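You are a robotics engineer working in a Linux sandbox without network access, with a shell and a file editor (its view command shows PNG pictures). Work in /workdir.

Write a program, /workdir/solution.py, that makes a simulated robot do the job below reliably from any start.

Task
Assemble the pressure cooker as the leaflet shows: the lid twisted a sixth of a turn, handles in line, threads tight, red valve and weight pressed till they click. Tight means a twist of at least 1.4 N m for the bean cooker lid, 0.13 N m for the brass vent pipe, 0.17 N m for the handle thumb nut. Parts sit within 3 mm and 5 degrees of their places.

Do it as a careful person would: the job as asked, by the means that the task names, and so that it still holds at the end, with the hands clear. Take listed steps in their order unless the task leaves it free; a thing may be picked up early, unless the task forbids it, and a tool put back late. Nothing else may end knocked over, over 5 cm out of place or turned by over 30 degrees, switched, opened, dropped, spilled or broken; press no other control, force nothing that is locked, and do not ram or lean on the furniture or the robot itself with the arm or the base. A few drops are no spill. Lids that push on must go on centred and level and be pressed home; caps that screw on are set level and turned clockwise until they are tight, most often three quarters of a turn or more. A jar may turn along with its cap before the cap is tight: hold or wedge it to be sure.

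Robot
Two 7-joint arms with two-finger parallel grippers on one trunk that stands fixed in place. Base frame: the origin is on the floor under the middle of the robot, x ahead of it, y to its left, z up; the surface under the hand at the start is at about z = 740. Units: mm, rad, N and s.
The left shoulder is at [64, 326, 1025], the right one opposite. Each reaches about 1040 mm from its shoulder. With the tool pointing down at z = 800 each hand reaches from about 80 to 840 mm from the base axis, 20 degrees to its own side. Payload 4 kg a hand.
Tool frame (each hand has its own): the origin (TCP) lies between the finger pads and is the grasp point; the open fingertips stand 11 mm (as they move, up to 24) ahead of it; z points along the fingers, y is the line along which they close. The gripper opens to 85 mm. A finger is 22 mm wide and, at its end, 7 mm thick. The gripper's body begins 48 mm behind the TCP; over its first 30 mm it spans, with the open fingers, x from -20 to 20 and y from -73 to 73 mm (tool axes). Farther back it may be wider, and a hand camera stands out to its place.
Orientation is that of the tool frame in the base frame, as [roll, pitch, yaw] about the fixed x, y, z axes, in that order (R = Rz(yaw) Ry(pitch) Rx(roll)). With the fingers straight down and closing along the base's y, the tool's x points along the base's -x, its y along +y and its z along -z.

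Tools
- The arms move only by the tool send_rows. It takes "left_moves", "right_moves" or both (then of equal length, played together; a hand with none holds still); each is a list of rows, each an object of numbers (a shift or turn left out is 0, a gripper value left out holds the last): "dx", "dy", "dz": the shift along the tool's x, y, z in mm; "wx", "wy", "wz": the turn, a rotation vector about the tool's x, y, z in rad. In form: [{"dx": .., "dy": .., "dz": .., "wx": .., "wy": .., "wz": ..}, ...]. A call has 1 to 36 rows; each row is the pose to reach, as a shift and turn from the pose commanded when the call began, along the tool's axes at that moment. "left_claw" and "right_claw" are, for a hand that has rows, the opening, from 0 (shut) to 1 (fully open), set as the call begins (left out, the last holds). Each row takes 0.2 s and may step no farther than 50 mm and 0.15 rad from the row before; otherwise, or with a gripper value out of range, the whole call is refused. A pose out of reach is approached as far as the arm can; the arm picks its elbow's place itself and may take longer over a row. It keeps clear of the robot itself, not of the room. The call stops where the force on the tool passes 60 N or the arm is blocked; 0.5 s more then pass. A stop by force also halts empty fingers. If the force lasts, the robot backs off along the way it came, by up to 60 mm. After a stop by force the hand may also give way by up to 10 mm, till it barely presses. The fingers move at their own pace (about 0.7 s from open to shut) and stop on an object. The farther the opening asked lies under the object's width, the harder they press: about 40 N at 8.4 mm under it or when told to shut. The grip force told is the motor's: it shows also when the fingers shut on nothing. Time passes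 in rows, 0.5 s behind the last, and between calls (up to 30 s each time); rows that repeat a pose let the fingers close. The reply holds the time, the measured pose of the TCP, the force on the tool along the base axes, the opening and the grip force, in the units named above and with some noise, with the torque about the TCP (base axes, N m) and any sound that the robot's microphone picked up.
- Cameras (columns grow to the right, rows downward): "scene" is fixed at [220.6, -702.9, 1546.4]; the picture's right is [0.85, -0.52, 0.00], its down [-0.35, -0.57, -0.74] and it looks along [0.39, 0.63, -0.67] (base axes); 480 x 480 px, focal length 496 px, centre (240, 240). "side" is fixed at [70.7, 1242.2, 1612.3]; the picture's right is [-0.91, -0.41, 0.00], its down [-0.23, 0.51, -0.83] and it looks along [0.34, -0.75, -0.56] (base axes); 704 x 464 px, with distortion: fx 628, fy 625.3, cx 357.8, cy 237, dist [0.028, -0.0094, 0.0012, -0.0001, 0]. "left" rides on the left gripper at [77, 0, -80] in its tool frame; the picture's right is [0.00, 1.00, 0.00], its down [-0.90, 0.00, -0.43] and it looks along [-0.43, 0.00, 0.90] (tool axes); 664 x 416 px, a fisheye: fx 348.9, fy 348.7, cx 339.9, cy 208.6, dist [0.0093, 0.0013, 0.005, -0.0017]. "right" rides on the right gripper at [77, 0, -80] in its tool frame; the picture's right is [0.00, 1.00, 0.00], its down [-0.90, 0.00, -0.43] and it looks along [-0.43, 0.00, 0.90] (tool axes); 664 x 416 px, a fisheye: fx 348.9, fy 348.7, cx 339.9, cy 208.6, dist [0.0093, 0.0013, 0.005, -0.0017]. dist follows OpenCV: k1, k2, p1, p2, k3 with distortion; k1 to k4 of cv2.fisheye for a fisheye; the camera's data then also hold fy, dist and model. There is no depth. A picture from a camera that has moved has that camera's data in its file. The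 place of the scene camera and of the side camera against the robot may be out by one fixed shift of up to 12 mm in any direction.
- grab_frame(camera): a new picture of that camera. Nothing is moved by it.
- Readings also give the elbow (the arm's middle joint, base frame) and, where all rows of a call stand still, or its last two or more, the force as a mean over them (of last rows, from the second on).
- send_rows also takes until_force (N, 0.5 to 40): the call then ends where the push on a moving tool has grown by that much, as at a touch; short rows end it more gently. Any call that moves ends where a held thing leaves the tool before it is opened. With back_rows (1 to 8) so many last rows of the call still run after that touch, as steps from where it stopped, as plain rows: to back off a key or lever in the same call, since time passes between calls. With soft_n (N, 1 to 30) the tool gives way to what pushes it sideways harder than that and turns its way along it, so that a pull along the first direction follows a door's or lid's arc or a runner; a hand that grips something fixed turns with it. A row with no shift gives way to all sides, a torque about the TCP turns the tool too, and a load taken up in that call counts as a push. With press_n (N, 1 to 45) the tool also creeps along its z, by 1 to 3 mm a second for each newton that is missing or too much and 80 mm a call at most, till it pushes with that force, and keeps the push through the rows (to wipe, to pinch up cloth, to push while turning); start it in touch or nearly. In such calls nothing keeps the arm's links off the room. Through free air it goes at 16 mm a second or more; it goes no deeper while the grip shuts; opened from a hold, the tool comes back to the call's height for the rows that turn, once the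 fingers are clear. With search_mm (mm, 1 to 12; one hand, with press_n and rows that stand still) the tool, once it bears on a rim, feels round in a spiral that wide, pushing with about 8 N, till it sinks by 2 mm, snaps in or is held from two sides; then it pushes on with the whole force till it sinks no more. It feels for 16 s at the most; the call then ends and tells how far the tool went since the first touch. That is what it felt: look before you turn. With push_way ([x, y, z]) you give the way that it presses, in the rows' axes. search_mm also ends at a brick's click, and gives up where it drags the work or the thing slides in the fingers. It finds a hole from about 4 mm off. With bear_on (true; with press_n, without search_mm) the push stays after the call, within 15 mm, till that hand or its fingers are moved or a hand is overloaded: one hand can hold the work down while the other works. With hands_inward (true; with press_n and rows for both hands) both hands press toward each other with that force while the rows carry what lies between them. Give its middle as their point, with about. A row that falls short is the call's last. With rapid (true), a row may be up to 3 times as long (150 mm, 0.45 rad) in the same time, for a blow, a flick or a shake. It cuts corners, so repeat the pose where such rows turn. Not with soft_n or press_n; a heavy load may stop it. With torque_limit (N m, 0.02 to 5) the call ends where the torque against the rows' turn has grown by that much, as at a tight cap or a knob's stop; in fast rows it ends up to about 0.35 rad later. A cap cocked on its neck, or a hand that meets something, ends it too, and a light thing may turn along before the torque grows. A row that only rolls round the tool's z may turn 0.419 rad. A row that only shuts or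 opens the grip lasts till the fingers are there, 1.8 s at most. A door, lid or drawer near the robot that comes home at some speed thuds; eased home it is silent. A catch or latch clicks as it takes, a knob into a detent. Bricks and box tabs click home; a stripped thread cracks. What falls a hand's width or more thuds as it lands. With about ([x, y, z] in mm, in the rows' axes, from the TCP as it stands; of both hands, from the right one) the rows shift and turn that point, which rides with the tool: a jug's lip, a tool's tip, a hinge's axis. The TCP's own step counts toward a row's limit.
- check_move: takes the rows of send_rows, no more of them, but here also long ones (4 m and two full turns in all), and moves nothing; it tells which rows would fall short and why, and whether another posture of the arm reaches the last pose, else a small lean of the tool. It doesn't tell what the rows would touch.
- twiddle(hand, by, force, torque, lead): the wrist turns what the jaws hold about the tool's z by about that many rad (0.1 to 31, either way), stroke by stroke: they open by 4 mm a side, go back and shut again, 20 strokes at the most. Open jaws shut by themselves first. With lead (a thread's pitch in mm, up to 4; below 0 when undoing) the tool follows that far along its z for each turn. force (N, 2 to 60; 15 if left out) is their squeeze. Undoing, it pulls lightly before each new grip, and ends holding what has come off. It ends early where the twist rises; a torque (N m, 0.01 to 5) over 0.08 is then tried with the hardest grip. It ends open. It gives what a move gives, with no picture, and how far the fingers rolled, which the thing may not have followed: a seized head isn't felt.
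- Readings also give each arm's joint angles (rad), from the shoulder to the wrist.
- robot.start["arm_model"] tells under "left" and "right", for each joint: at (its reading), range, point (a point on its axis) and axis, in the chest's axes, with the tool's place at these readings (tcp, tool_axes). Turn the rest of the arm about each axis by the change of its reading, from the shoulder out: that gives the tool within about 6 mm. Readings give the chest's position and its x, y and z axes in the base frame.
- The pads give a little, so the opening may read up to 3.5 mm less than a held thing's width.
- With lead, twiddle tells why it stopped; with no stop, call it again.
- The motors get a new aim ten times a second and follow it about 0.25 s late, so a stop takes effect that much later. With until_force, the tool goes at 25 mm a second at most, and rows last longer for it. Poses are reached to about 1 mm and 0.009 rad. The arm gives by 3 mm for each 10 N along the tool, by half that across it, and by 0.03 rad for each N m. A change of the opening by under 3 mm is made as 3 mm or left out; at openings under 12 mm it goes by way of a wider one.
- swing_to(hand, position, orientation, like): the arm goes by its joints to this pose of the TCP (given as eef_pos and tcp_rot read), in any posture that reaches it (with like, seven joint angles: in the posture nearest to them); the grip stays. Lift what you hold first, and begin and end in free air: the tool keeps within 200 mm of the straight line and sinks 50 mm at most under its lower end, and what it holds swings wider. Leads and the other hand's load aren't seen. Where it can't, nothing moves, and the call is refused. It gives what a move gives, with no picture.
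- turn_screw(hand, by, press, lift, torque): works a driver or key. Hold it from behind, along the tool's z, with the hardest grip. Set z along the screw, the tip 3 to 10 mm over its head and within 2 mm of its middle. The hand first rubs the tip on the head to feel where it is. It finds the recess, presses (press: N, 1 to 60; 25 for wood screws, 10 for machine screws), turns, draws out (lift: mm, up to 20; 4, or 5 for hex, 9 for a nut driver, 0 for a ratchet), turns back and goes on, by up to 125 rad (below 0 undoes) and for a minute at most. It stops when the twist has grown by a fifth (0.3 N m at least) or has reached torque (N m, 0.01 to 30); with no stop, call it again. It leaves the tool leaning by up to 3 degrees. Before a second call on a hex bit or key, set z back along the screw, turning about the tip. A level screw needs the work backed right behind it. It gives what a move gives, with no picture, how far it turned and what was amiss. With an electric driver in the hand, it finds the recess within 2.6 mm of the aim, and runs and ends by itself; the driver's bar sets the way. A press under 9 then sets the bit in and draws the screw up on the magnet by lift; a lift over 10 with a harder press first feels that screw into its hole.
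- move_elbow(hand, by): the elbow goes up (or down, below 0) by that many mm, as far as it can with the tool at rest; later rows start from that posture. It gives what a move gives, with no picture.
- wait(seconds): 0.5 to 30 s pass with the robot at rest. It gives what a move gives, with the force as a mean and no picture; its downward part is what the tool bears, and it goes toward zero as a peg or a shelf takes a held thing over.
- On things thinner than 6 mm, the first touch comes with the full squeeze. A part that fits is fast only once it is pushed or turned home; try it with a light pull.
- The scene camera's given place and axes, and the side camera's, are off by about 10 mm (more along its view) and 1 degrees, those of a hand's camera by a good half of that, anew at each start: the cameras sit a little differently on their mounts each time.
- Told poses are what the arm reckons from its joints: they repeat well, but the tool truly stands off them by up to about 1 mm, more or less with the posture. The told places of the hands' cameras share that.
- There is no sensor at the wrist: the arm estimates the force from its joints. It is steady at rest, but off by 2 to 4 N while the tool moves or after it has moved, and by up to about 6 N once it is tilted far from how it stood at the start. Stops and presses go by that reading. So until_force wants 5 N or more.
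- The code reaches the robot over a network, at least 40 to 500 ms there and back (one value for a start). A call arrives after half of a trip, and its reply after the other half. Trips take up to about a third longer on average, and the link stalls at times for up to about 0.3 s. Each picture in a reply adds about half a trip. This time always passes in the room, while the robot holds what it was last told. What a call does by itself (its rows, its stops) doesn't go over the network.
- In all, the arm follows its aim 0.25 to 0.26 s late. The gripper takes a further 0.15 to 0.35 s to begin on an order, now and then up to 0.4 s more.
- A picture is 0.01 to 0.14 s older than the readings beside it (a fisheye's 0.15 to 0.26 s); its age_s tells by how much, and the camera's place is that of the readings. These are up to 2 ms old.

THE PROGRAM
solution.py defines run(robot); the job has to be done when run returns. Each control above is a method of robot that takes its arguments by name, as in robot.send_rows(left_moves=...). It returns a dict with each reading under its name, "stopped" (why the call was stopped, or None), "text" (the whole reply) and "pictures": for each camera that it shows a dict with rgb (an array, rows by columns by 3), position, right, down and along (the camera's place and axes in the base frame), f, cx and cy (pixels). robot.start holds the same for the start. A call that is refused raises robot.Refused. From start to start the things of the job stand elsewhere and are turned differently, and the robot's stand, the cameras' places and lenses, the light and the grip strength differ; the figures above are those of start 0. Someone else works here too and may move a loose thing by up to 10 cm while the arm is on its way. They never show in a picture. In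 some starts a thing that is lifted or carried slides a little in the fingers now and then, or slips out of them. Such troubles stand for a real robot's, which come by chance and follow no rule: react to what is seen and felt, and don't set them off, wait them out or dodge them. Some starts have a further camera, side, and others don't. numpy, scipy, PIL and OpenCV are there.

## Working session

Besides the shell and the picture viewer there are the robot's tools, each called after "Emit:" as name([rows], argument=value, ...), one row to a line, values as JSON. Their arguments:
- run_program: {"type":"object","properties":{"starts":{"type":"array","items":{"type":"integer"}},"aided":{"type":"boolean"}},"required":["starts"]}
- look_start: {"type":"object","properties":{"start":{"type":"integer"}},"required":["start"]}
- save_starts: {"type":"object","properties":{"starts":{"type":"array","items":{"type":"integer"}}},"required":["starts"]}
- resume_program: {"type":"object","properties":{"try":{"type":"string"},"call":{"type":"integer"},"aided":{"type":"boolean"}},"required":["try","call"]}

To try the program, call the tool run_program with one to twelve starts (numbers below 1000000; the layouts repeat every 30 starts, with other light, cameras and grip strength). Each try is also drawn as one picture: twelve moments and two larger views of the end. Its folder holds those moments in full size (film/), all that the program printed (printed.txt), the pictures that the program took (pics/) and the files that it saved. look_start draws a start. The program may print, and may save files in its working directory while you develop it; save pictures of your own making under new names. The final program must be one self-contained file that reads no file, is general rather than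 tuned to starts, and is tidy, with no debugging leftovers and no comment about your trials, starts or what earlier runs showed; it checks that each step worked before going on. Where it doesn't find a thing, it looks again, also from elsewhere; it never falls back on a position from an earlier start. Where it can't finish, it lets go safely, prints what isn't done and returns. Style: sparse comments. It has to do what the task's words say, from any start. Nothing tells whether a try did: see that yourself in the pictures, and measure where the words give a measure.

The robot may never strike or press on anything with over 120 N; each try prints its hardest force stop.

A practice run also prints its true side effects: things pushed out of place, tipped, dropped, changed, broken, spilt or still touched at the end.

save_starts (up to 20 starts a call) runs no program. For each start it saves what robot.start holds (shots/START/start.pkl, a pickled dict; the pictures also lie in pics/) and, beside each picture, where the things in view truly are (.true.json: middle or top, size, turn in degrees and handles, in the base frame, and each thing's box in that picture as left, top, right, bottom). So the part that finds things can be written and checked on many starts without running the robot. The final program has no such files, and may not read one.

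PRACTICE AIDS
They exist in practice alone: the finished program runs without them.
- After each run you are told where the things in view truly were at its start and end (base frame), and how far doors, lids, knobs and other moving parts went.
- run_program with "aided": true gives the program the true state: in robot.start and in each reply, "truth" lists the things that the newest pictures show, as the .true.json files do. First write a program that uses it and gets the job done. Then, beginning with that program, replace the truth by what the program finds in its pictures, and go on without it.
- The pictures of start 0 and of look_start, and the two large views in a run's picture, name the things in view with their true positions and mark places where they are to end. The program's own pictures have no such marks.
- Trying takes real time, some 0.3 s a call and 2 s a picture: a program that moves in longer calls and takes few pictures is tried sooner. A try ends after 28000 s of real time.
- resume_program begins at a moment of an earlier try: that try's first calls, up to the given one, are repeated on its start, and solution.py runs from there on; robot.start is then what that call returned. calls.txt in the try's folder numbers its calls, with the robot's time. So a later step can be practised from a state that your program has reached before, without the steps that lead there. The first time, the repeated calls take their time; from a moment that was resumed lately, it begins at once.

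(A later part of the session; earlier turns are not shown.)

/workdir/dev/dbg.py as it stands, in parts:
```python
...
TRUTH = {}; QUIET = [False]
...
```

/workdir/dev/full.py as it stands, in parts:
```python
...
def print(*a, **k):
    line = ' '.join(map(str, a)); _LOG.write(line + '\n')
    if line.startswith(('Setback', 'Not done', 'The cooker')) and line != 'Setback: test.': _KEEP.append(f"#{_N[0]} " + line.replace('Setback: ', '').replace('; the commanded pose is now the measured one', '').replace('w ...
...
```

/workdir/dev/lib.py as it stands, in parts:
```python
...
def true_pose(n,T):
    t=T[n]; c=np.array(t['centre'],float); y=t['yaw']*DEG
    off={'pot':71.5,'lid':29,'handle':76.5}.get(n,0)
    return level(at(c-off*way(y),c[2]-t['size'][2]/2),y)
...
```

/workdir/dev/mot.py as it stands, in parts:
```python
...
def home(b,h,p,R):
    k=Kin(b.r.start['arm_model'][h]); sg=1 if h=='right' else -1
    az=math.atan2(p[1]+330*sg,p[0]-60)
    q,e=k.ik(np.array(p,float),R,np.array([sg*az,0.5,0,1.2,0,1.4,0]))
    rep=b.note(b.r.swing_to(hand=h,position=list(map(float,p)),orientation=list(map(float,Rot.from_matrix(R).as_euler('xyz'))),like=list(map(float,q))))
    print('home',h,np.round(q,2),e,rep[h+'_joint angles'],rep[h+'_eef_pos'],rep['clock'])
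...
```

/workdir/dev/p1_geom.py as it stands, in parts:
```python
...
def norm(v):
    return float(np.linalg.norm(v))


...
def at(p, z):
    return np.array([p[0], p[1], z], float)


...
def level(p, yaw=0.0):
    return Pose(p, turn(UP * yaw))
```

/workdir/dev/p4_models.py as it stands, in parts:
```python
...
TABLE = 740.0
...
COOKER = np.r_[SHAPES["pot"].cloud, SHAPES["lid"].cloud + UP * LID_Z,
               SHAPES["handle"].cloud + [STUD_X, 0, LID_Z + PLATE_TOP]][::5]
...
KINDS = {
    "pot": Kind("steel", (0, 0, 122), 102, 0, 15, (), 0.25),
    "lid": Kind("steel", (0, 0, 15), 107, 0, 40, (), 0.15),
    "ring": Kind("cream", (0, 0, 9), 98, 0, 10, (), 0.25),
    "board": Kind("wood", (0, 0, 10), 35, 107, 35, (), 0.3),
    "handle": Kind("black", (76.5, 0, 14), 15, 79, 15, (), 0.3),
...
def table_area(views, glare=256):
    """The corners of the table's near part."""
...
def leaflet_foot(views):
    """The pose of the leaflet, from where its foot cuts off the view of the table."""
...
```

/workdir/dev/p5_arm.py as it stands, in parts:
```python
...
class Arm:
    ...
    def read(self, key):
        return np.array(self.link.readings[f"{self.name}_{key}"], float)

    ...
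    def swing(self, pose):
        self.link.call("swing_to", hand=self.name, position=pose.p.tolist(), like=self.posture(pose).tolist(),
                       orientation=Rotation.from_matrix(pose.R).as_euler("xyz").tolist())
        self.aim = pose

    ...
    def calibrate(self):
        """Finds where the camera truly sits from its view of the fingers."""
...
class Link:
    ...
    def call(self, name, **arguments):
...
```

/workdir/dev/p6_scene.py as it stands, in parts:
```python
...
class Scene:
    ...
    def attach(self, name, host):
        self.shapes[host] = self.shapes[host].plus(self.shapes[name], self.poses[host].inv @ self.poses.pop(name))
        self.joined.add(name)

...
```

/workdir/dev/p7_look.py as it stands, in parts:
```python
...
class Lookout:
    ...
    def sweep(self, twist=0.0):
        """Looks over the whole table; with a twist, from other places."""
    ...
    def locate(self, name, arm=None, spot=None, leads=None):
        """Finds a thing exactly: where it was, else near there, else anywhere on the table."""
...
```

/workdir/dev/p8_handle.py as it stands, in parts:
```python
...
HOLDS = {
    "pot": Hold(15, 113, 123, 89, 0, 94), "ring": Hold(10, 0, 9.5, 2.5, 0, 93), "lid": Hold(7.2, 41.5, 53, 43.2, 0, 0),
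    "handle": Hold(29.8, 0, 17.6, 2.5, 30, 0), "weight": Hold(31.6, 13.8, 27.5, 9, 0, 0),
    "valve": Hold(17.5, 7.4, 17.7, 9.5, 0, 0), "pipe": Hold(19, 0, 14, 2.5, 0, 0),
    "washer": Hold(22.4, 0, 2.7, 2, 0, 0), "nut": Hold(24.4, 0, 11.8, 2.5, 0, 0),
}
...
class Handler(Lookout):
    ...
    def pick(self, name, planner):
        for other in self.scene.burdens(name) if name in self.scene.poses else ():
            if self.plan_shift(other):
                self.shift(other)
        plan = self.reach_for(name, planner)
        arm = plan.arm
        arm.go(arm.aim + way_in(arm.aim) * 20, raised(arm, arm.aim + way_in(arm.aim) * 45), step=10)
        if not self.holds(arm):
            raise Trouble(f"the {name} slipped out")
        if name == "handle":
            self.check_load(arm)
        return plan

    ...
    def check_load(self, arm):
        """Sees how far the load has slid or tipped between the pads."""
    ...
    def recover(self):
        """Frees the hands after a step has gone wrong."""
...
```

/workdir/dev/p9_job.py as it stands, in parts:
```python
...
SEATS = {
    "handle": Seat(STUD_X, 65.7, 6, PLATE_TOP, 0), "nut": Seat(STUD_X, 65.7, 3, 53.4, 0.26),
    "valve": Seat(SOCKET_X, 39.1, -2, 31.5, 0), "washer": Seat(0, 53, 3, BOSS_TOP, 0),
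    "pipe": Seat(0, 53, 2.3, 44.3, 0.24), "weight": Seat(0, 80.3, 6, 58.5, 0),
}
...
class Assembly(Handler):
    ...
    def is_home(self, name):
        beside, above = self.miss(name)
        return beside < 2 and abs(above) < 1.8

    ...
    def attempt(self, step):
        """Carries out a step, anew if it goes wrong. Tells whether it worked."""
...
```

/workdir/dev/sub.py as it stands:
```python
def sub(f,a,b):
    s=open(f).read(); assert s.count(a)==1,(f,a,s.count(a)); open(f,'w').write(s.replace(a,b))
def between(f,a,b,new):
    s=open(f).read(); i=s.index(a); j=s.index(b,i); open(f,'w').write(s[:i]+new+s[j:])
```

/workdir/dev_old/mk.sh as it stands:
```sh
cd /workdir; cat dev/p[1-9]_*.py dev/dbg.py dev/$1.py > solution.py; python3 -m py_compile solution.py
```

```bash
cd /workdir; cat dev/full.py; sed -n 1,60p dev/dbg.py; cat dev/mk.sh; sed -n 340,350p runs/059_start208/calls.txt | cut -c1-150
```

```text
def _wrap(cls, name, before=None, after=None):
    f = getattr(cls, name)
    def g(self, *a, **k):
        if before: before(self, *a, **k)
        r = f(self, *a, **k)
        if after: after(self, r, *a, **k)
        return r
    setattr(cls, name, g)
def _short(a): return ' '.join(x if isinstance(x, str) else x.name for x in a if isinstance(x, (str, Arm)))
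def _clock(self): return f"[#{_N[0]} t{self.link.readings.get('clock')}]"
def _tr(n):
    t = TRUTH.get(n)
    return f"true c{t['centre']} s{t['size']} yaw {t.get('yaw')}" if t else ''
def _err(self, n, pose):
    if n not in TRUTH: return ''
    t = TRUTH[n]; c = pose(SHAPES[n].cloud)
    if n in SMALL: d = (c.min(0)+c.max(0))/2 - t['centre']; return f"err {d}"
    tp = true_pose(n); return f"err {pose.p - tp.p} {wrap(pose.yaw - tp.yaw)/DEG:.1f}"
for _n in ('survey','place_pot','seal','close','set_lid','twist_lid','mount','insert','shift','recover','put','tighten','press','push_home','sweep'):
    _wrap(Assembly, _n, before=lambda self, *a, _n=_n, **k: print(f"== {_n} {_short(a)} {_clock(self)}"))
_wrap(Assembly, 'examine', after=lambda self, r, n, *a, **k: print(f"   examine {n}: " + (f"{ps(r[0])} {_err(self, n, r[0])}" if r[0] else f"NONE leads {[ps(p) for p in r[1]]} guess {ps(a[0])} {_tr(n)}"), _clock(self)))
_wrap(Assembly, 'survey', after=lambda self, r: [print(f"   {n}: {ps(p)} {_err(self, n, p)}") for n, p in self.scene.poses.items()])
_wrap(Assembly, 'plan_pot', after=lambda self, r: print(f"   plan_pot {ps(r[0])} {r[1]}"))
_wrap(Assembly, 'reach_for', after=lambda self, r, n, *a: print(f"   grip {n} {r.arm.name} {ps(r.grip)} w{r.width} o{r.opening} final {r.final} gap {r.arm.gap} held {ps(r.arm.load.pose)}", _clock(self)))
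_wrap(Assembly, 'check_load', after=lambda self, r, arm: print(f"   load {ps(r)} {_err(self, arm.load.name, arm.pose @ r)}", _clock(self)))
_wrap(Assembly, 'view_closed_pot', after=lambda self, r: print(f'   closed {r/DEG:.1f} pot', _err(self, 'pot', self.scene.poses['pot'])))
_wrap(Assembly, 'feel', after=lambda self, r, *a: print(f"   feel -> {r:.1f}", _clock(self)))
_wrap(Assembly, 'miss', after=lambda self, r, n: print(f"   miss {n} {r[0]:.1f} {r[1]:.1f}"))
import time as _time, traceback as _tb, builtins as _b
_LOG = open('log.txt', 'w', buffering=1); _KEEP = []
def print(*a, **k):
    line = ' '.join(map(str, a)); _LOG.write(line + '\n')
    if line.startswith(('Setback', 'Not done', 'The cooker')) and line != 'Setback: test.': _KEEP.append(f"#{_N[0]} " + line.replace('Setback: ', '').replace('; the commanded pose is now the measured one', '').replace('was stopped: stopped in row', 'row')[:110])
def _verdict():
    if 'lid' not in TRUTH: return ''
    pot, lid = true_pose('pot'), true_pose('lid'); out = [f"lid {norm((lid.p-pot.p)[:2]):.0f}/{lid.p[2]-pot.p[2]-116:.0f}/{wrap(lid.yaw-pot.yaw)/DEG:.0f}"]
    for n, s in SEATS.items():
        q = lid.inv(true_pose(n).p); out.append(f"{n[:3]} {math.hypot(q[0]-s.x, q[1]):.0f}/{q[2]-s.home:.0f}")
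    return ' '.join(out)
_wr = Assembly.wrench
def _wrench(arm, torque, opening):
    seq, send = [], arm.send
    def s2(rows, *a, **k):
        r = send(rows, *a, **k)
        if len(rows) == 3 and rows[0]['wz'] == 0.05: seq.append(round(100 * arm.read('moment')[2]))
        if 'heard' in r['text']: seq.append(re.search('heard:.*', r['text'])[0])
        return r
    arm.send = s2; QUIET[0] = True
    try: r = _wr(arm, OVER or torque, opening)
    finally: del arm.send; QUIET[0] = False
    print('   wrench', r, ' '.join(map(str, seq[:5])), '|', ' '.join(map(str, seq[5:])))
    return r or (OVER and max(x for x in seq if not isinstance(x, str)) > 35)
Assembly.wrench = staticmethod(_wrench); OVER = 0
_run = run
def run(robot):
    t0 = _time.process_time()
    try: _run(robot)
    except Exception: _LOG.write(_tb.format_exc()); _KEEP.append(_tb.format_exc()[-600:])
    _b.print('\n'.join(_KEEP[-12:])); _b.print('cpu', round(_time.process_time() - t0), _verdict())


import pickle as _pk, os as _os
np.set_printoptions(precision=1, suppress=True, linewidth=170)
TRUTH = {}; QUIET = [False]
_N = [0]
NAMES = {'bean cooker pot':'pot','bean cooker lid':'lid','cooker sealing ring':'ring','valve board':'board','cooker lid handle':'handle','handle thumb nut':'nut','red safety valve':'valve','valve washer':'washer','brass vent pipe':'pipe','valve weight':'weight','pressure cooker leaflet':'leaflet'}
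def _note(rep):
    for t in rep.get('truth') or []: TRUTH[NAMES.get(t['name'],t['name'])] = t
_call = Link.call
def _logged(self, name, **a):
    if not TRUTH: _note(self.robot.start)
    rep = _call(self, name, **a); _N[0] += 1; _note(rep)
    if name != 'grab_frame':
        h = a.get('hand') or ('left' if 'left_moves' in a else 'right')
        extra = {k: (round(v,2) if isinstance(v,float) else v) for k, v in a.items() if not k.endswith('moves') and k not in ('hand','position','orientation','like','about')}
        known = ('clock','left_','right_','chest','left joints allow','right joints allow')
        text = ' | '.join(l for l in rep.get('text','').split('\n') if not l.startswith(known))
        text = text.replace('the commanded pose now lies on the row\'s line, as far along as the tool got','').replace('the force on the tool changed by as much as was asked','FORCE')
        if name == 'twiddle': text += str({k: v for k, v in rep.items() if not k.startswith(known) and k not in ('text','truth','pictures')})
        if h+'_eef_pos' in rep and not QUIET[0]:
            print(f"  #{_N[0]} {rep['clock']} {name[:4]} {h[0]} {extra or ''} p{rep[h+'_eef_pos']} F{rep[h+'_ft_force']} M{rep[h+'_moment']} g{rep[h+'_finger_gap']}/{rep[h+'_grasp_force']} {text}".replace(', ',','))
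    return rep
Link.call = _logged
_look = Arm.look
def _saved(self):
    v = _look(self); v.n = _N[0]; picture = self.link.readings['pictures'][self.name]
    _pk.dump(dict(picture, rgb=cv2.imencode('.jpg',picture['rgb'],[cv2.IMWRITE_JPEG_QUALITY,98,cv2.IMWRITE_JPEG_SAMPLING_FACTOR,cv2.IMWRITE_JPEG_SAMPLING_FACTOR_444])[1], pose=(self.pose.p, self.pose.R), mount=(self.mount.p, self.mount.R), gap=self.gap, truth=dict(TRUTH), hand=self.name), open(f'v{_N[0]:04d}.pkl', 'wb'))
    if not QUIET[0]: print(f'  #{_N[0]} look {self.name}')
    return v
Arm.look = _saved
def true_pose(n, T=None):
    t = (T or TRUTH)[n]; c = np.array(t['centre'], float); y = t['yaw']*DEG
    off = {'pot':71.5,'lid':29,'handle':76.5}.get(n,0)
    return level(at(c-off*way(y), c[2]-t['size'][2]/2), y)
def ps(p): return f"{p.p} yaw {p.yaw/DEG:.1f} tilt {p.tilt/DEG:.1f}"

_send = Arm.send
def _sent(self, *a, **k):
    r = _send(self, *a, **k); m = self.pose.p - self.aim.p
    if SHOWMISS: print('      miss', m, turn_of(self.pose.R @ self.aim.R.T)*1000)
    return r
Arm.send = _sent
SHOWMISS = False
cd /workdir; cat dev/p[1-9]_*.py dev/dbg.py dev/full.py ${1:+dev/$1.py} > solution.py; python3 -m py_compile solution.py
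340 668.1 s send_rows
341 669.0 s send_rows
342 670.2 s send_rows
343 671.2 s send_rows
344 673.6 s send_rows
345 674.6 s send_rows
346 677.2 s send_rows
347 678.5 s swing_to
348 684.2 s send_rows
349 684.3 s grab_frame
350 688.4 s send_rows
```

```bash
cd /workdir; cat > dev/e_resume.py <<'EOF'

ONLY = ['handle']
def _run(robot):
    job = Assembly(robot); scene = job.scene
    for arm in job.arms:
        if norm(arm.aim.p - arm.home.p) > 5: arm.swing(arm.home)
    for arm in job.arms: arm.calibrate()
    job.link.call('grab_frame', camera='scene')
    views = job.sweep(); job.table, scene.leaflet = table_area(views), leaflet_foot(views)
    for n in KINDS:
        if n in TRUTH: scene.poses[n] = true_pose(n)
    scene.attach('ring', 'pot'); scene.attach('pot', 'lid')
    job.locate('lid', job.left)
    for n in SEATS:
        if job.is_home(n): scene.attach(n, 'lid')
    job.reserved = level(at(scene.poses['lid'].p, TABLE), scene.poses['lid'].yaw)(COOKER)
    for n in ONLY:
        print('RESULT', n, job.attempt(functools.partial(job.mount, n)))
    job.recover(); job.link.call('grab_frame', camera='scene')
EOF
sh dev/mk.sh e_resume
```

```text
(no output)
```

Emit:
resume_program(try="059_start208", call=347, aided=true)

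```text
start 208: the program ran to its end; ended at 880 s after 112 calls; force stops 0; side effects: none; picture: runs/060_start208/film.png
truly, at the start (base frame, mm): bean cooker pot middle [641.0, 3.0, 801.0], turned -89.0 degrees; cooker sealing ring middle [662.0, -308.0, 745.0], turned -89.0 degrees; cooker lid handle middle [443.0, 227.0, 749.0], turned -62.0 degrees; valve washer middle [465.0, -145.0, 759.0], turned -90.0 degrees; bean cooker lid middle [634.0, 402.0, 773.0], turned 96.0 degrees; handle thumb nut middle [553.0, -381.0, 746.0], turned -29.0 degrees; red safety valve middle [410.0, -191.0, 750.0], turned 163.0 degrees; brass vent pipe middle [736.0, -304.0, 749.0], turned -54.0 degrees; valve weight middle [606.0, -263.0, 756.0], turned -5.0 degrees; valve board middle [465.0, -200.0, 753.0], turned -90.0 degrees
truly, at the end (base frame, mm): bean cooker pot middle [559.0, -8.0, 801.0], turned -86.0 degrees; cooker sealing ring middle [554.0, 63.0, 862.0], turned -18.0 degrees; cooker lid handle middle [566.0, -88.0, 900.0], turned -86.0 degrees; valve washer middle [465.0, -145.0, 759.0], turned -90.0 degrees; bean cooker lid middle [557.0, 34.0, 888.0], turned -86.0 degrees; handle thumb nut middle [553.0, -381.0, 746.0], turned -29.0 degrees; red safety valve middle [410.0, -191.0, 750.0], turned 163.0 degrees; brass vent pipe middle [730.0, -300.0, 749.0], turned -56.0 degrees; valve weight middle [605.0, -264.0, 756.0], turned -3.0 degrees; valve board middle [465.0, -200.0, 753.0], turned -90.0 degrees

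cpu 13 lid 1/-0/0 han 0/0 nut 369/-168 val 340/-146 was 227/-139 pip 403/-168 wei 331/-174
```

```bash
cd /workdir; S=1 W=190 dev/L 060 208 | head -50
```

```text
== sweep  [#13 t688.9]
   examine lid: [554.7  63.1 856.1] yaw -85.9 tilt 0.0 err [-0.3  0.2  1.1] 0.1 [#38 t731.9]
   miss handle inf -145.9
   miss nut 369.3 -169.5
   miss valve 339.5 -147.6
   miss washer 226.6 -140.1
   miss pipe 403.2 -169.4
   miss weight 330.9 -174.6
== mount handle [#38 t731.9]
   miss handle inf -145.9
   miss handle inf -145.9
== insert handle [#38 t731.9]
   examine handle: [490.6 242.3 754.7] yaw 23.5 tilt 90.0 err [-3.5  8.4  8.7] -0.5 [#44 t744.5]
   grip handle left [559.7 262.7 783. ] yaw 23.5 tilt 180.0 w17.600000000000005 o33.60000000000001 final False gap 17.9 held [-71.9  -8.8  28.2] yaw -0.1 tilt 90.1 [#51 t757.6]
   load [-149.6   -8.8   27.4] yaw 0.0 tilt 90.1 err [-75.2 -21.5   9.8] -0.6 [#53 t759.6]
== put left [#53 t759.6]
   examine handle: NONE leads ['[557.1 397.6 740.1] yaw 1.1 tilt 0.0', '[557.2 397.7 740.4] yaw 1.1 tilt 0.3', '[557.2 397.7 740.4] yaw 1.1 tilt 0.3', '[557.2 397.7 740.4] yaw 1.1 tilt 0.3',
   examine handle: [556.8 397.8 740.4] yaw 1.1 tilt 0.0 err [-0.7  0.2  0.4] 0.1 [#72 t800.6]
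   grip handle left [586.8 398.4 766.6] yaw 1.1 tilt 180.0 w29.8 o45.8 final True gap 30.0 held [-30.1   0.   26.5] yaw 0.1 tilt 179.9 [#78 t812.4]
   load [-29.5  -0.1  25.8] yaw 0.3 tilt 179.9 err [-0.3 -0.1  1.3] -0.1 [#80 t814.4]
   examine lid: [554.7  63.2 856. ] yaw -85.9 tilt 0.0 err [-0.3  0.3  1. ] 0.1 [#87 t832.3]
   load [-30.2  -0.1  23.9] yaw 0.2 tilt 174.2 err [0.3 1.  8.7] -0.5 [#90 t840.4]
   feel -> 0.6 [#95 t850.8]
   examine lid: [554.8  63.1 856.1] yaw -85.7 tilt 0.0 err [-0.2  0.2  1.1] 0.3 [#104 t866.9]
   miss handle 0.1 -0.5
   miss handle 0.1 -0.5
   miss handle 0.1 -0.5
RESULT handle True
== recover  [#104 t866.9]
```

View /workdir/runs/060_start208/film.png

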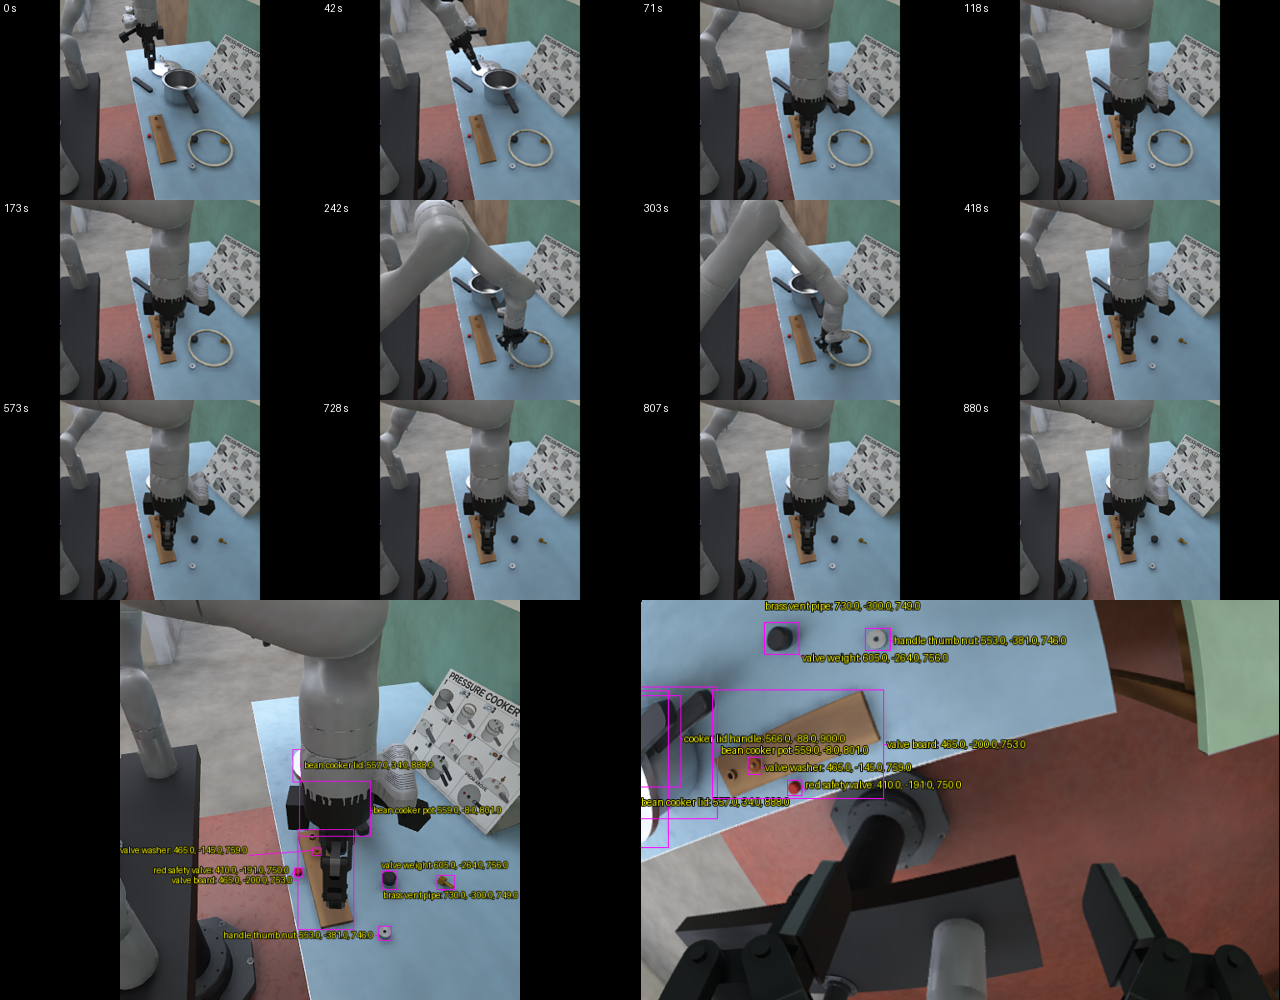

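```bash
cd /workdir/dev; cat > /tmp/ed.py <<'EOF'
exec(open('/workdir/dev/sub.py').read())
sub('p8_handle.py', '''        if name == "handle":
            self.check_load(arm)
        return plan''', '''        if name == "handle" and plan.width == HOLDS[name].width:
            self.check_load(arm)
        return plan''')
EOF
python3 /tmp/ed.py; cd ..; sh dev/mk.sh; df -h /workdir | tail -1; du -sh runs
```

```text
/dev/vda        252G   11G   71G  14% /
9.3G	runs
```

Emit:
run_program(starts=[209,210,211,212,213,214,215,216,217,218,219,220], aided=true)

```text
start 209: the program ran to its end; ended at 1932 s after 674 calls; force stops 0; side effects: none; picture: runs/061_start209/film.png
truly, at the start (base frame, mm): bean cooker pot middle [613.0, -24.0, 801.0], turned -88.0 degrees; cooker sealing ring middle [741.0, -351.0, 745.0], turned -84.0 degrees; cooker lid handle middle [443.0, 142.0, 749.0], turned 93.0 degrees; valve washer middle [465.0, -195.0, 759.0], turned -90.0 degrees; bean cooker lid middle [629.0, 320.0, 773.0], turned 179.0 degrees; handle thumb nut middle [605.0, -304.0, 746.0], turned -86.0 degrees; red safety valve middle [677.0, -470.0, 750.0], turned -135.0 degrees; brass vent pipe middle [400.0, -238.0, 749.0], turned -25.0 degrees; valve weight middle [528.0, -243.0, 756.0], turned -140.0 degrees; valve board middle [465.0, -250.0, 753.0], turned -90.0 degrees
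truly, at the end (base frame, mm): bean cooker pot middle [535.0, 20.0, 801.0], turned -84.0 degrees; cooker sealing ring middle [528.0, 91.0, 862.0], turned -32.0 degrees; cooker lid handle middle [544.0, -59.0, 900.0], turned -84.0 degrees; valve washer middle [528.0, 91.0, 899.0], turned -76.0 degrees; bean cooker lid middle [531.0, 62.0, 888.0], turned -84.0 degrees; handle thumb nut middle [535.0, 16.0, 915.0], turned -46.0 degrees; red safety valve middle [522.0, 146.0, 897.0], turned 148.0 degrees; brass vent pipe middle [528.0, 91.0, 918.0], turned -89.0 degrees; valve weight middle [528.0, 91.0, 930.0], turned -116.0 degrees; valve board middle [465.0, -250.0, 753.0], turned -90.0 degrees
#364 the right arm row 13 (right hand): the held thing left the tool.
#674 The cooker is assembled.
cpu 94 lid 1/-0/0 han 1/0 nut 1/1 val 1/0 was 0/1 pip 0/1 wei 0/0

start 210: the program ran to its end; ended at 1704 s after 652 calls; force stops 0; side effects: none; picture: runs/061_start210/film.png
truly, at the start (base frame, mm): bean cooker pot middle [642.0, 86.0, 801.0], turned -82.0 degrees; cooker sealing ring middle [673.0, -304.0, 745.0], turned 55.0 degrees; cooker lid handle middle [444.0, 256.0, 749.0], turned 78.0 degrees; valve washer middle [437.0, -97.0, 759.0], turned -87.0 degrees; bean cooker lid middle [648.0, 481.0, 773.0], turned -107.0 degrees; handle thumb nut middle [467.0, -173.0, 756.0], turned -87.0 degrees; red safety valve middle [585.0, -384.0, 750.0], turned 62.0 degrees; brass vent pipe middle [700.0, -346.0, 749.0], turned 47.0 degrees; valve weight middle [642.0, -290.0, 759.0], turned 2.0 degrees; valve board middle [440.0, -152.0, 753.0], turned -87.0 degrees
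truly, at the end (base frame, mm): bean cooker pot middle [561.0, 10.0, 801.0], turned -82.0 degrees; cooker sealing ring middle [551.0, 81.0, 862.0], turned 108.0 degrees; cooker lid handle middle [570.0, -69.0, 900.0], turned -82.0 degrees; valve washer middle [551.0, 81.0, 899.0], turned -76.0 degrees; bean cooker lid middle [555.0, 52.0, 888.0], turned -82.0 degrees; handle thumb nut middle [561.0, 7.0, 915.0], turned -98.0 degrees; red safety valve middle [543.0, 136.0, 897.0], turned 111.0 degrees; brass vent pipe middle [551.0, 81.0, 918.0], turned -70.0 degrees; valve weight middle [551.0, 81.0, 930.0], turned -180.0 degrees
#652 The cooker is assembled.
cpu 96 lid 0/-0/0 han 2/0 nut 1/1 val 1/0 was 0/1 pip 0/1 wei 0/0

start 211: the program ran to its end; ended at 1531 s after 607 calls; force stops 0; side effects: none; picture: runs/061_start211/film.png
truly, at the start (base frame, mm): bean cooker pot middle [689.0, 6.0, 801.0], turned -97.0 degrees; cooker sealing ring middle [686.0, -366.0, 745.0], turned -81.0 degrees; cooker lid handle middle [505.0, 169.0, 749.0], turned 98.0 degrees; valve washer middle [490.0, -134.0, 759.0], turned -87.0 degrees; bean cooker lid middle [777.0, 425.0, 773.0], turned 40.0 degrees; handle thumb nut middle [471.0, -318.0, 756.0], turned 161.0 degrees; red safety valve middle [639.0, -381.0, 750.0], turned -104.0 degrees; brass vent pipe middle [700.0, -401.0, 749.0], turned 3.0 degrees; valve weight middle [627.0, -491.0, 756.0], turned 156.0 degrees; valve board middle [494.0, -189.0, 753.0], turned -87.0 degrees
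truly, at the end (base frame, mm): bean cooker pot middle [583.0, -16.0, 801.0], turned -78.0 degrees; cooker sealing ring middle [568.0, 54.0, 862.0], turned -40.0 degrees; cooker lid handle middle [600.0, -95.0, 900.0], turned -78.0 degrees; valve washer middle [569.0, 54.0, 899.0], turned -23.0 degrees; bean cooker lid middle [575.0, 25.0, 888.0], turned -78.0 degrees; handle thumb nut middle [584.0, -20.0, 915.0], turned -180.0 degrees; red safety valve middle [558.0, 108.0, 897.0], turned -52.0 degrees; brass vent pipe middle [569.0, 54.0, 918.0], turned -86.0 degrees; valve weight middle [569.0, 54.0, 930.0], turned -145.0 degrees; valve board middle [494.0, -189.0, 753.0], turned -87.0 degrees
#607 The cooker is assembled.
cpu 90 lid 1/-0/0 han 1/0 nut 1/1 val 1/0 was 1/1 pip 1/1 wei 1/0

start 212: the program ran to its end; ended at 1694 s after 625 calls; force stops 0; side effects: none; picture: runs/061_start212/film.png
truly, at the start (base frame, mm): bean cooker pot middle [708.0, -99.0, 801.0], turned -99.0 degrees; cooker sealing ring middle [780.0, -418.0, 745.0], turned -9.0 degrees; cooker lid handle middle [483.0, 74.0, 749.0], turned -79.0 degrees; valve washer middle [515.0, -245.0, 759.0], turned -90.0 degrees; bean cooker lid middle [691.0, 318.0, 773.0], turned -116.0 degrees; handle thumb nut middle [472.0, -417.0, 752.0], turned -22.0 degrees; red safety valve middle [448.0, -221.0, 750.0], turned -9.0 degrees; brass vent pipe middle [857.0, -436.0, 750.0], turned 179.0 degrees; valve weight middle [472.0, -138.0, 756.0], turned -40.0 degrees; valve board middle [515.0, -300.0, 753.0], turned -90.0 degrees
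truly, at the end (base frame, mm): bean cooker pot middle [584.0, -31.0, 801.0], turned -82.0 degrees; cooker sealing ring middle [573.0, 40.0, 862.0], turned 38.0 degrees; cooker lid handle middle [598.0, -110.0, 900.0], turned -81.0 degrees; valve washer middle [575.0, 40.0, 899.0], turned -67.0 degrees; bean cooker lid middle [579.0, 11.0, 888.0], turned -81.0 degrees; handle thumb nut middle [586.0, -34.0, 915.0], turned -1.0 degrees; red safety valve middle [566.0, 94.0, 897.0], turned 11.0 degrees; brass vent pipe middle [574.0, 40.0, 918.0], turned 95.0 degrees; valve weight middle [574.0, 40.0, 930.0], turned 47.0 degrees; valve board middle [515.0, -300.0, 753.0], turned -90.0 degrees
#625 The cooker is assembled.
cpu 87 lid 0/-0/1 han 0/0 nut 0/1 val 0/0 was 1/1 pip 1/1 wei 1/0

start 213: the program ran to its end; ended at 1667 s after 636 calls; force stops 0; side effects: none; picture: runs/061_start213/film.png
truly, at the start (base frame, mm): bean cooker pot middle [745.0, -20.0, 801.0], turned -104.0 degrees; cooker sealing ring middle [733.0, -373.0, 745.0], turned -75.0 degrees; cooker lid handle middle [542.0, 103.0, 749.0], turned -76.0 degrees; valve washer middle [545.0, -117.0, 759.0], turned -88.0 degrees; bean cooker lid middle [738.0, 416.0, 773.0], turned 121.0 degrees; handle thumb nut middle [658.0, -408.0, 753.0], turned 12.0 degrees; red safety valve middle [740.0, -357.0, 750.0], turned 92.0 degrees; brass vent pipe middle [694.0, -305.0, 750.0], turned -44.0 degrees; valve weight middle [573.0, -445.0, 756.0], turned 112.0 degrees; valve board middle [547.0, -172.0, 753.0], turned -88.0 degrees
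truly, at the end (base frame, mm): bean cooker pot middle [584.0, 11.0, 801.0], turned -71.0 degrees; cooker sealing ring middle [560.0, 78.0, 862.0], turned -28.0 degrees; cooker lid handle middle [610.0, -64.0, 900.0], turned -71.0 degrees; valve washer middle [561.0, 79.0, 899.0], turned -79.0 degrees; bean cooker lid middle [570.0, 51.0, 888.0], turned -71.0 degrees; handle thumb nut middle [585.0, 8.0, 915.0], turned 46.0 degrees; red safety valve middle [543.0, 131.0, 897.0], turned 150.0 degrees; brass vent pipe middle [560.0, 79.0, 918.0], turned 146.0 degrees; valve weight middle [560.0, 79.0, 930.0], turned 155.0 degrees
#636 The cooker is assembled.
cpu 99 lid 0/-0/0 han 1/0 nut 0/1 val 1/0 was 1/1 pip 1/1 wei 1/0

start 214: the program ran to its end; ended at 1555 s after 601 calls; force stops 0; side effects: none; picture: runs/061_start214/film.png
truly, at the start (base frame, mm): bean cooker pot middle [600.0, -32.0, 801.0], turned -90.0 degrees; cooker sealing ring middle [707.0, -404.0, 745.0], turned -65.0 degrees; cooker lid handle middle [424.0, 100.0, 749.0], turned -85.0 degrees; valve washer middle [459.0, -220.0, 759.0], turned -93.0 degrees; bean cooker lid middle [651.0, 401.0, 773.0], turned 27.0 degrees; handle thumb nut middle [411.0, -102.0, 746.0], turned -78.0 degrees; red safety valve middle [736.0, -146.0, 750.0], turned -131.0 degrees; brass vent pipe middle [586.0, -402.0, 749.0], turned 163.0 degrees; valve weight middle [401.0, -39.0, 756.0], turned -8.0 degrees; valve board middle [455.0, -275.0, 753.0], turned -93.0 degrees
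truly, at the end (base frame, mm): bean cooker pot middle [583.0, -41.0, 801.0], turned -89.0 degrees; cooker sealing ring middle [580.0, 30.0, 862.0], turned -20.0 degrees; cooker lid handle middle [585.0, -121.0, 900.0], turned -88.0 degrees; valve washer middle [581.0, 31.0, 899.0], turned -83.0 degrees; bean cooker lid middle [582.0, 1.0, 888.0], turned -88.0 degrees; handle thumb nut middle [583.0, -44.0, 915.0], turned -116.0 degrees; red safety valve middle [579.0, 86.0, 897.0], turned -116.0 degrees; brass vent pipe middle [581.0, 31.0, 918.0], turned -97.0 degrees; valve weight middle [581.0, 31.0, 930.0], turned 123.0 degrees; valve board middle [455.0, -275.0, 753.0], turned -93.0 degrees
#601 The cooker is assembled.
cpu 113 lid 1/-0/1 han 1/0 nut 1/1 val 1/0 was 1/1 pip 1/1 wei 1/0

start 215: the program ran to its end; ended at 1021 s after 488 calls; force stops 0; side effects: none; picture: runs/061_start215/film.png
truly, at the start (base frame, mm): bean cooker pot middle [651.0, -19.0, 801.0], turned -96.0 degrees; cooker sealing ring middle [826.0, -387.0, 745.0], turned -123.0 degrees; cooker lid handle middle [432.0, 84.0, 749.0], turned -99.0 degrees; valve washer middle [451.0, -184.0, 759.0], turned -82.0 degrees; bean cooker lid middle [671.0, 408.0, 773.0], turned 115.0 degrees; handle thumb nut middle [602.0, -382.0, 746.0], turned 97.0 degrees; red safety valve middle [494.0, -446.0, 750.0], turned 27.0 degrees; brass vent pipe middle [439.0, -269.0, 759.0], turned 93.0 degrees; valve weight middle [863.0, -230.0, 759.0], turned 12.0 degrees; valve board middle [459.0, -239.0, 753.0], turned -82.0 degrees
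truly, at the end (base frame, mm): bean cooker pot middle [574.0, -46.0, 801.0], turned -96.0 degrees; cooker sealing ring middle [526.0, -585.0, 745.0], turned -127.0 degrees; cooker lid handle middle [432.0, 84.0, 749.0], turned -99.0 degrees; valve washer middle [451.0, -184.0, 759.0], turned -82.0 degrees; bean cooker lid middle [671.0, 408.0, 773.0], turned 115.0 degrees; handle thumb nut middle [602.0, -382.0, 746.0], turned 97.0 degrees; red safety valve middle [494.0, -446.0, 750.0], turned 27.0 degrees; brass vent pipe middle [439.0, -269.0, 759.0], turned 93.0 degrees; valve weight middle [863.0, -230.0, 759.0], turned 12.0 degrees; valve board middle [459.0, -239.0, 753.0], turned -82.0 degrees
#203 the ring could not be brought within reach.
#261 the jaws missed the ring.
#281 the jaws missed the ring.
#301 the jaws missed the ring.
#321 the jaws missed the ring.
#341 the jaws missed the ring.
#360 the jaws missed the ring.
#481 the ring could not be brought within reach.
#488 Not done: the ring, the lid, the handle, the nut, the valve, the washer, the pipe, the weight, taking the hand
cpu 93 lid 371/-116/-149 han 357/-36 nut 833/-53 val 806/-32 was 612/-24 pip 695/-43 wei 638/-56

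start 216: the program ran to its end; ended at 1789 s after 665 calls; force stops 0; side effects: none; picture: runs/061_start216/film.png
truly, at the start (base frame, mm): bean cooker pot middle [650.0, -82.0, 801.0], turned -90.0 degrees; cooker sealing ring middle [696.0, -433.0, 745.0], turned -77.0 degrees; cooker lid handle middle [481.0, 98.0, 749.0], turned -82.0 degrees; valve washer middle [499.0, -249.0, 759.0], turned -91.0 degrees; bean cooker lid middle [693.0, 297.0, 773.0], turned 156.0 degrees; handle thumb nut middle [593.0, -453.0, 752.0], turned 134.0 degrees; red safety valve middle [794.0, -151.0, 750.0], turned 52.0 degrees; brass vent pipe middle [716.0, -321.0, 749.0], turned 1.0 degrees; valve weight middle [591.0, -317.0, 756.0], turned -136.0 degrees; valve board middle [498.0, -304.0, 753.0], turned -91.0 degrees
truly, at the end (base frame, mm): bean cooker pot middle [582.0, -54.0, 801.0], turned -90.0 degrees; cooker sealing ring middle [582.0, 17.0, 862.0], turned -33.0 degrees; cooker lid handle middle [583.0, -135.0, 900.0], turned -90.0 degrees; valve washer middle [582.0, 17.0, 899.0], turned -42.0 degrees; bean cooker lid middle [582.0, -12.0, 888.0], turned -90.0 degrees; handle thumb nut middle [582.0, -58.0, 915.0], turned 154.0 degrees; red safety valve middle [583.0, 72.0, 897.0], turned 84.0 degrees; brass vent pipe middle [583.0, 17.0, 918.0], turned 24.0 degrees; valve weight middle [583.0, 17.0, 930.0], turned -98.0 degrees; valve board middle [498.0, -304.0, 753.0], turned -91.0 degrees
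#665 The cooker is assembled.
cpu 95 lid 0/-0/0 han 1/0 nut 0/1 val 1/0 was 0/1 pip 1/1 wei 1/0

start 217: the program ran to its end; ended at 1585 s after 606 calls; force stops 0; side effects: none; picture: runs/061_start217/film.png
truly, at the start (base frame, mm): bean cooker pot middle [621.0, 5.0, 801.0], turned -93.0 degrees; cooker sealing ring middle [642.0, -308.0, 745.0], turned -88.0 degrees; cooker lid handle middle [426.0, 226.0, 749.0], turned -87.0 degrees; valve washer middle [465.0, -145.0, 759.0], turned -90.0 degrees; bean cooker lid middle [615.0, 388.0, 773.0], turned 165.0 degrees; handle thumb nut middle [418.0, -344.0, 751.0], turned 5.0 degrees; red safety valve middle [464.0, -25.0, 750.0], turned 119.0 degrees; brass vent pipe middle [540.0, -347.0, 748.0], turned 128.0 degrees; valve weight middle [696.0, -383.0, 766.0], turned -62.0 degrees; valve board middle [465.0, -200.0, 753.0], turned -90.0 degrees
truly, at the end (base frame, mm): bean cooker pot middle [581.0, -44.0, 801.0], turned -92.0 degrees; cooker sealing ring middle [584.0, 26.0, 862.0], turned -53.0 degrees; cooker lid handle middle [579.0, -124.0, 900.0], turned -92.0 degrees; valve washer middle [584.0, 28.0, 899.0], turned -7.0 degrees; bean cooker lid middle [583.0, -2.0, 888.0], turned -92.0 degrees; handle thumb nut middle [582.0, -48.0, 915.0], turned -9.0 degrees; red safety valve middle [587.0, 82.0, 897.0], turned 65.0 degrees; brass vent pipe middle [584.0, 27.0, 918.0], turned -100.0 degrees; valve weight middle [584.0, 27.0, 930.0], turned -24.0 degrees; valve board middle [465.0, -200.0, 753.0], turned -90.0 degrees
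#606 The cooker is assembled.
cpu 96 lid 1/-0/0 han 1/0 nut 1/1 val 1/0 was 1/1 pip 0/1 wei 0/0

start 218: the program ran to its end; ended at 1153 s after 593 calls; force stops 0; side effects: pc handle on the floor; pc nut on the floor; picture: runs/061_start218/film.png
truly, at the start (base frame, mm): bean cooker pot middle [738.0, -131.0, 801.0], turned -85.0 degrees; cooker sealing ring middle [744.0, -478.0, 745.0], turned -91.0 degrees; cooker lid handle middle [554.0, 3.0, 749.0], turned -110.0 degrees; valve washer middle [542.0, -323.0, 759.0], turned -88.0 degrees; bean cooker lid middle [727.0, 251.0, 773.0], turned 4.0 degrees; handle thumb nut middle [745.0, -382.0, 756.0], turned -79.0 degrees; red safety valve middle [519.0, -182.0, 750.0], turned 155.0 degrees; brass vent pipe middle [673.0, -491.0, 751.0], turned 43.0 degrees; valve weight middle [536.0, -514.0, 766.0], turned -47.0 degrees; valve board middle [544.0, -378.0, 753.0], turned -88.0 degrees
truly, at the end (base frame, mm): bean cooker pot middle [593.0, -39.0, 801.0], turned -82.0 degrees; cooker sealing ring middle [582.0, 32.0, 862.0], turned -39.0 degrees; cooker lid handle middle [520.0, 53.0, 9.0], turned -60.0 degrees; valve washer middle [542.0, -323.0, 759.0], turned -88.0 degrees; bean cooker lid middle [586.0, 3.0, 888.0], turned -82.0 degrees; handle thumb nut middle [-1451.0, -1243.0, 6.0], turned -113.0 degrees; red safety valve middle [519.0, -182.0, 750.0], turned 155.0 degrees; brass vent pipe middle [674.0, -492.0, 749.0], turned -137.0 degrees; valve weight middle [536.0, -514.0, 766.0], turned -47.0 degrees; valve board middle [544.0, -378.0, 753.0], turned -88.0 degrees
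#278 the handle was not found.
#325 the handle was not found.
#367 the handle was not found.
#408 the handle was not found.
#449 the handle was not found.
#490 the handle was not found.
#537 the handle was not found.
#585 the handle was not found.
#593 Not done: the handle, the nut, the valve, the washer, the pipe, the weight, taking the hands away.
cpu 99 lid 1/-0/0 han 196/-891 nut 2370/-908 val 274/-146 was 357/-139 pip 532/-168 wei 548/-164

start 219: the program ran to its end; ended at 1884 s after 708 calls; force stops 0; side effects: none; picture: runs/061_start219/film.png
truly, at the start (base frame, mm): bean cooker pot middle [759.0, 65.0, 801.0], turned -83.0 degrees; cooker sealing ring middle [775.0, -251.0, 745.0], turned -84.0 degrees; cooker lid handle middle [587.0, 231.0, 749.0], turned -99.0 degrees; valve washer middle [561.0, -110.0, 759.0], turned -89.0 degrees; bean cooker lid middle [705.0, 511.0, 773.0], turned 79.0 degrees; handle thumb nut middle [782.0, -355.0, 752.0], turned 66.0 degrees; red safety valve middle [693.0, -293.0, 760.0], turned 166.0 degrees; brass vent pipe middle [511.0, 18.0, 749.0], turned -27.0 degrees; valve weight middle [549.0, -268.0, 766.0], turned 23.0 degrees; valve board middle [562.0, -165.0, 753.0], turned -89.0 degrees
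truly, at the end (base frame, mm): bean cooker pot middle [592.0, 18.0, 801.0], turned -67.0 degrees; cooker sealing ring middle [564.0, 84.0, 862.0], turned -50.0 degrees; cooker lid handle middle [625.0, -54.0, 900.0], turned -65.0 degrees; valve washer middle [564.0, 85.0, 899.0], turned -108.0 degrees; bean cooker lid middle [576.0, 57.0, 888.0], turned -66.0 degrees; handle thumb nut middle [594.0, 15.0, 915.0], turned 140.0 degrees; red safety valve middle [542.0, 134.0, 897.0], turned -98.0 degrees; brass vent pipe middle [564.0, 84.0, 918.0], turned -82.0 degrees; valve weight middle [564.0, 84.0, 930.0], turned 55.0 degrees
#708 The cooker is assembled.
cpu 121 lid 0/-0/1 han 2/0 nut 1/1 val 0/0 was 2/1 pip 1/1 wei 1/0

start 220: the program ran to its end; ended at 1654 s after 620 calls; force stops 0; side effects: none; picture: runs/061_start220/film.png
truly, at the start (base frame, mm): bean cooker pot middle [703.0, 113.0, 801.0], turned -100.0 degrees; cooker sealing ring middle [707.0, -344.0, 745.0], turned -146.0 degrees; cooker lid handle middle [520.0, 257.0, 749.0], turned 77.0 degrees; valve washer middle [515.0, -95.0, 759.0], turned -90.0 degrees; bean cooker lid middle [678.0, 560.0, 773.0], turned 14.0 degrees; handle thumb nut middle [464.0, -169.0, 746.0], turned 159.0 degrees; red safety valve middle [463.0, -338.0, 750.0], turned 92.0 degrees; brass vent pipe middle [549.0, -291.0, 759.0], turned -64.0 degrees; valve weight middle [693.0, -364.0, 755.0], turned -161.0 degrees; valve board middle [515.0, -150.0, 753.0], turned -90.0 degrees
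truly, at the end (base frame, mm): bean cooker pot middle [553.0, 40.0, 801.0], turned -67.0 degrees; cooker sealing ring middle [524.0, 105.0, 862.0], turned -94.0 degrees; cooker lid handle middle [585.0, -32.0, 900.0], turned -66.0 degrees; valve washer middle [525.0, 106.0, 899.0], turned 46.0 degrees; bean cooker lid middle [537.0, 79.0, 888.0], turned -66.0 degrees; handle thumb nut middle [555.0, 37.0, 915.0], turned -178.0 degrees; red safety valve middle [503.0, 156.0, 897.0], turned 147.0 degrees; brass vent pipe middle [525.0, 106.0, 918.0], turned -85.0 degrees; valve weight middle [525.0, 106.0, 930.0], turned -148.0 degrees
#111 the fingers met something on their way to the ring.
#620 The cooker is assembled.
cpu 93 lid 0/-0/1 han 2/0 nut 1/1 val 0/0 was 1/1 pip 1/1 wei 1/0
```

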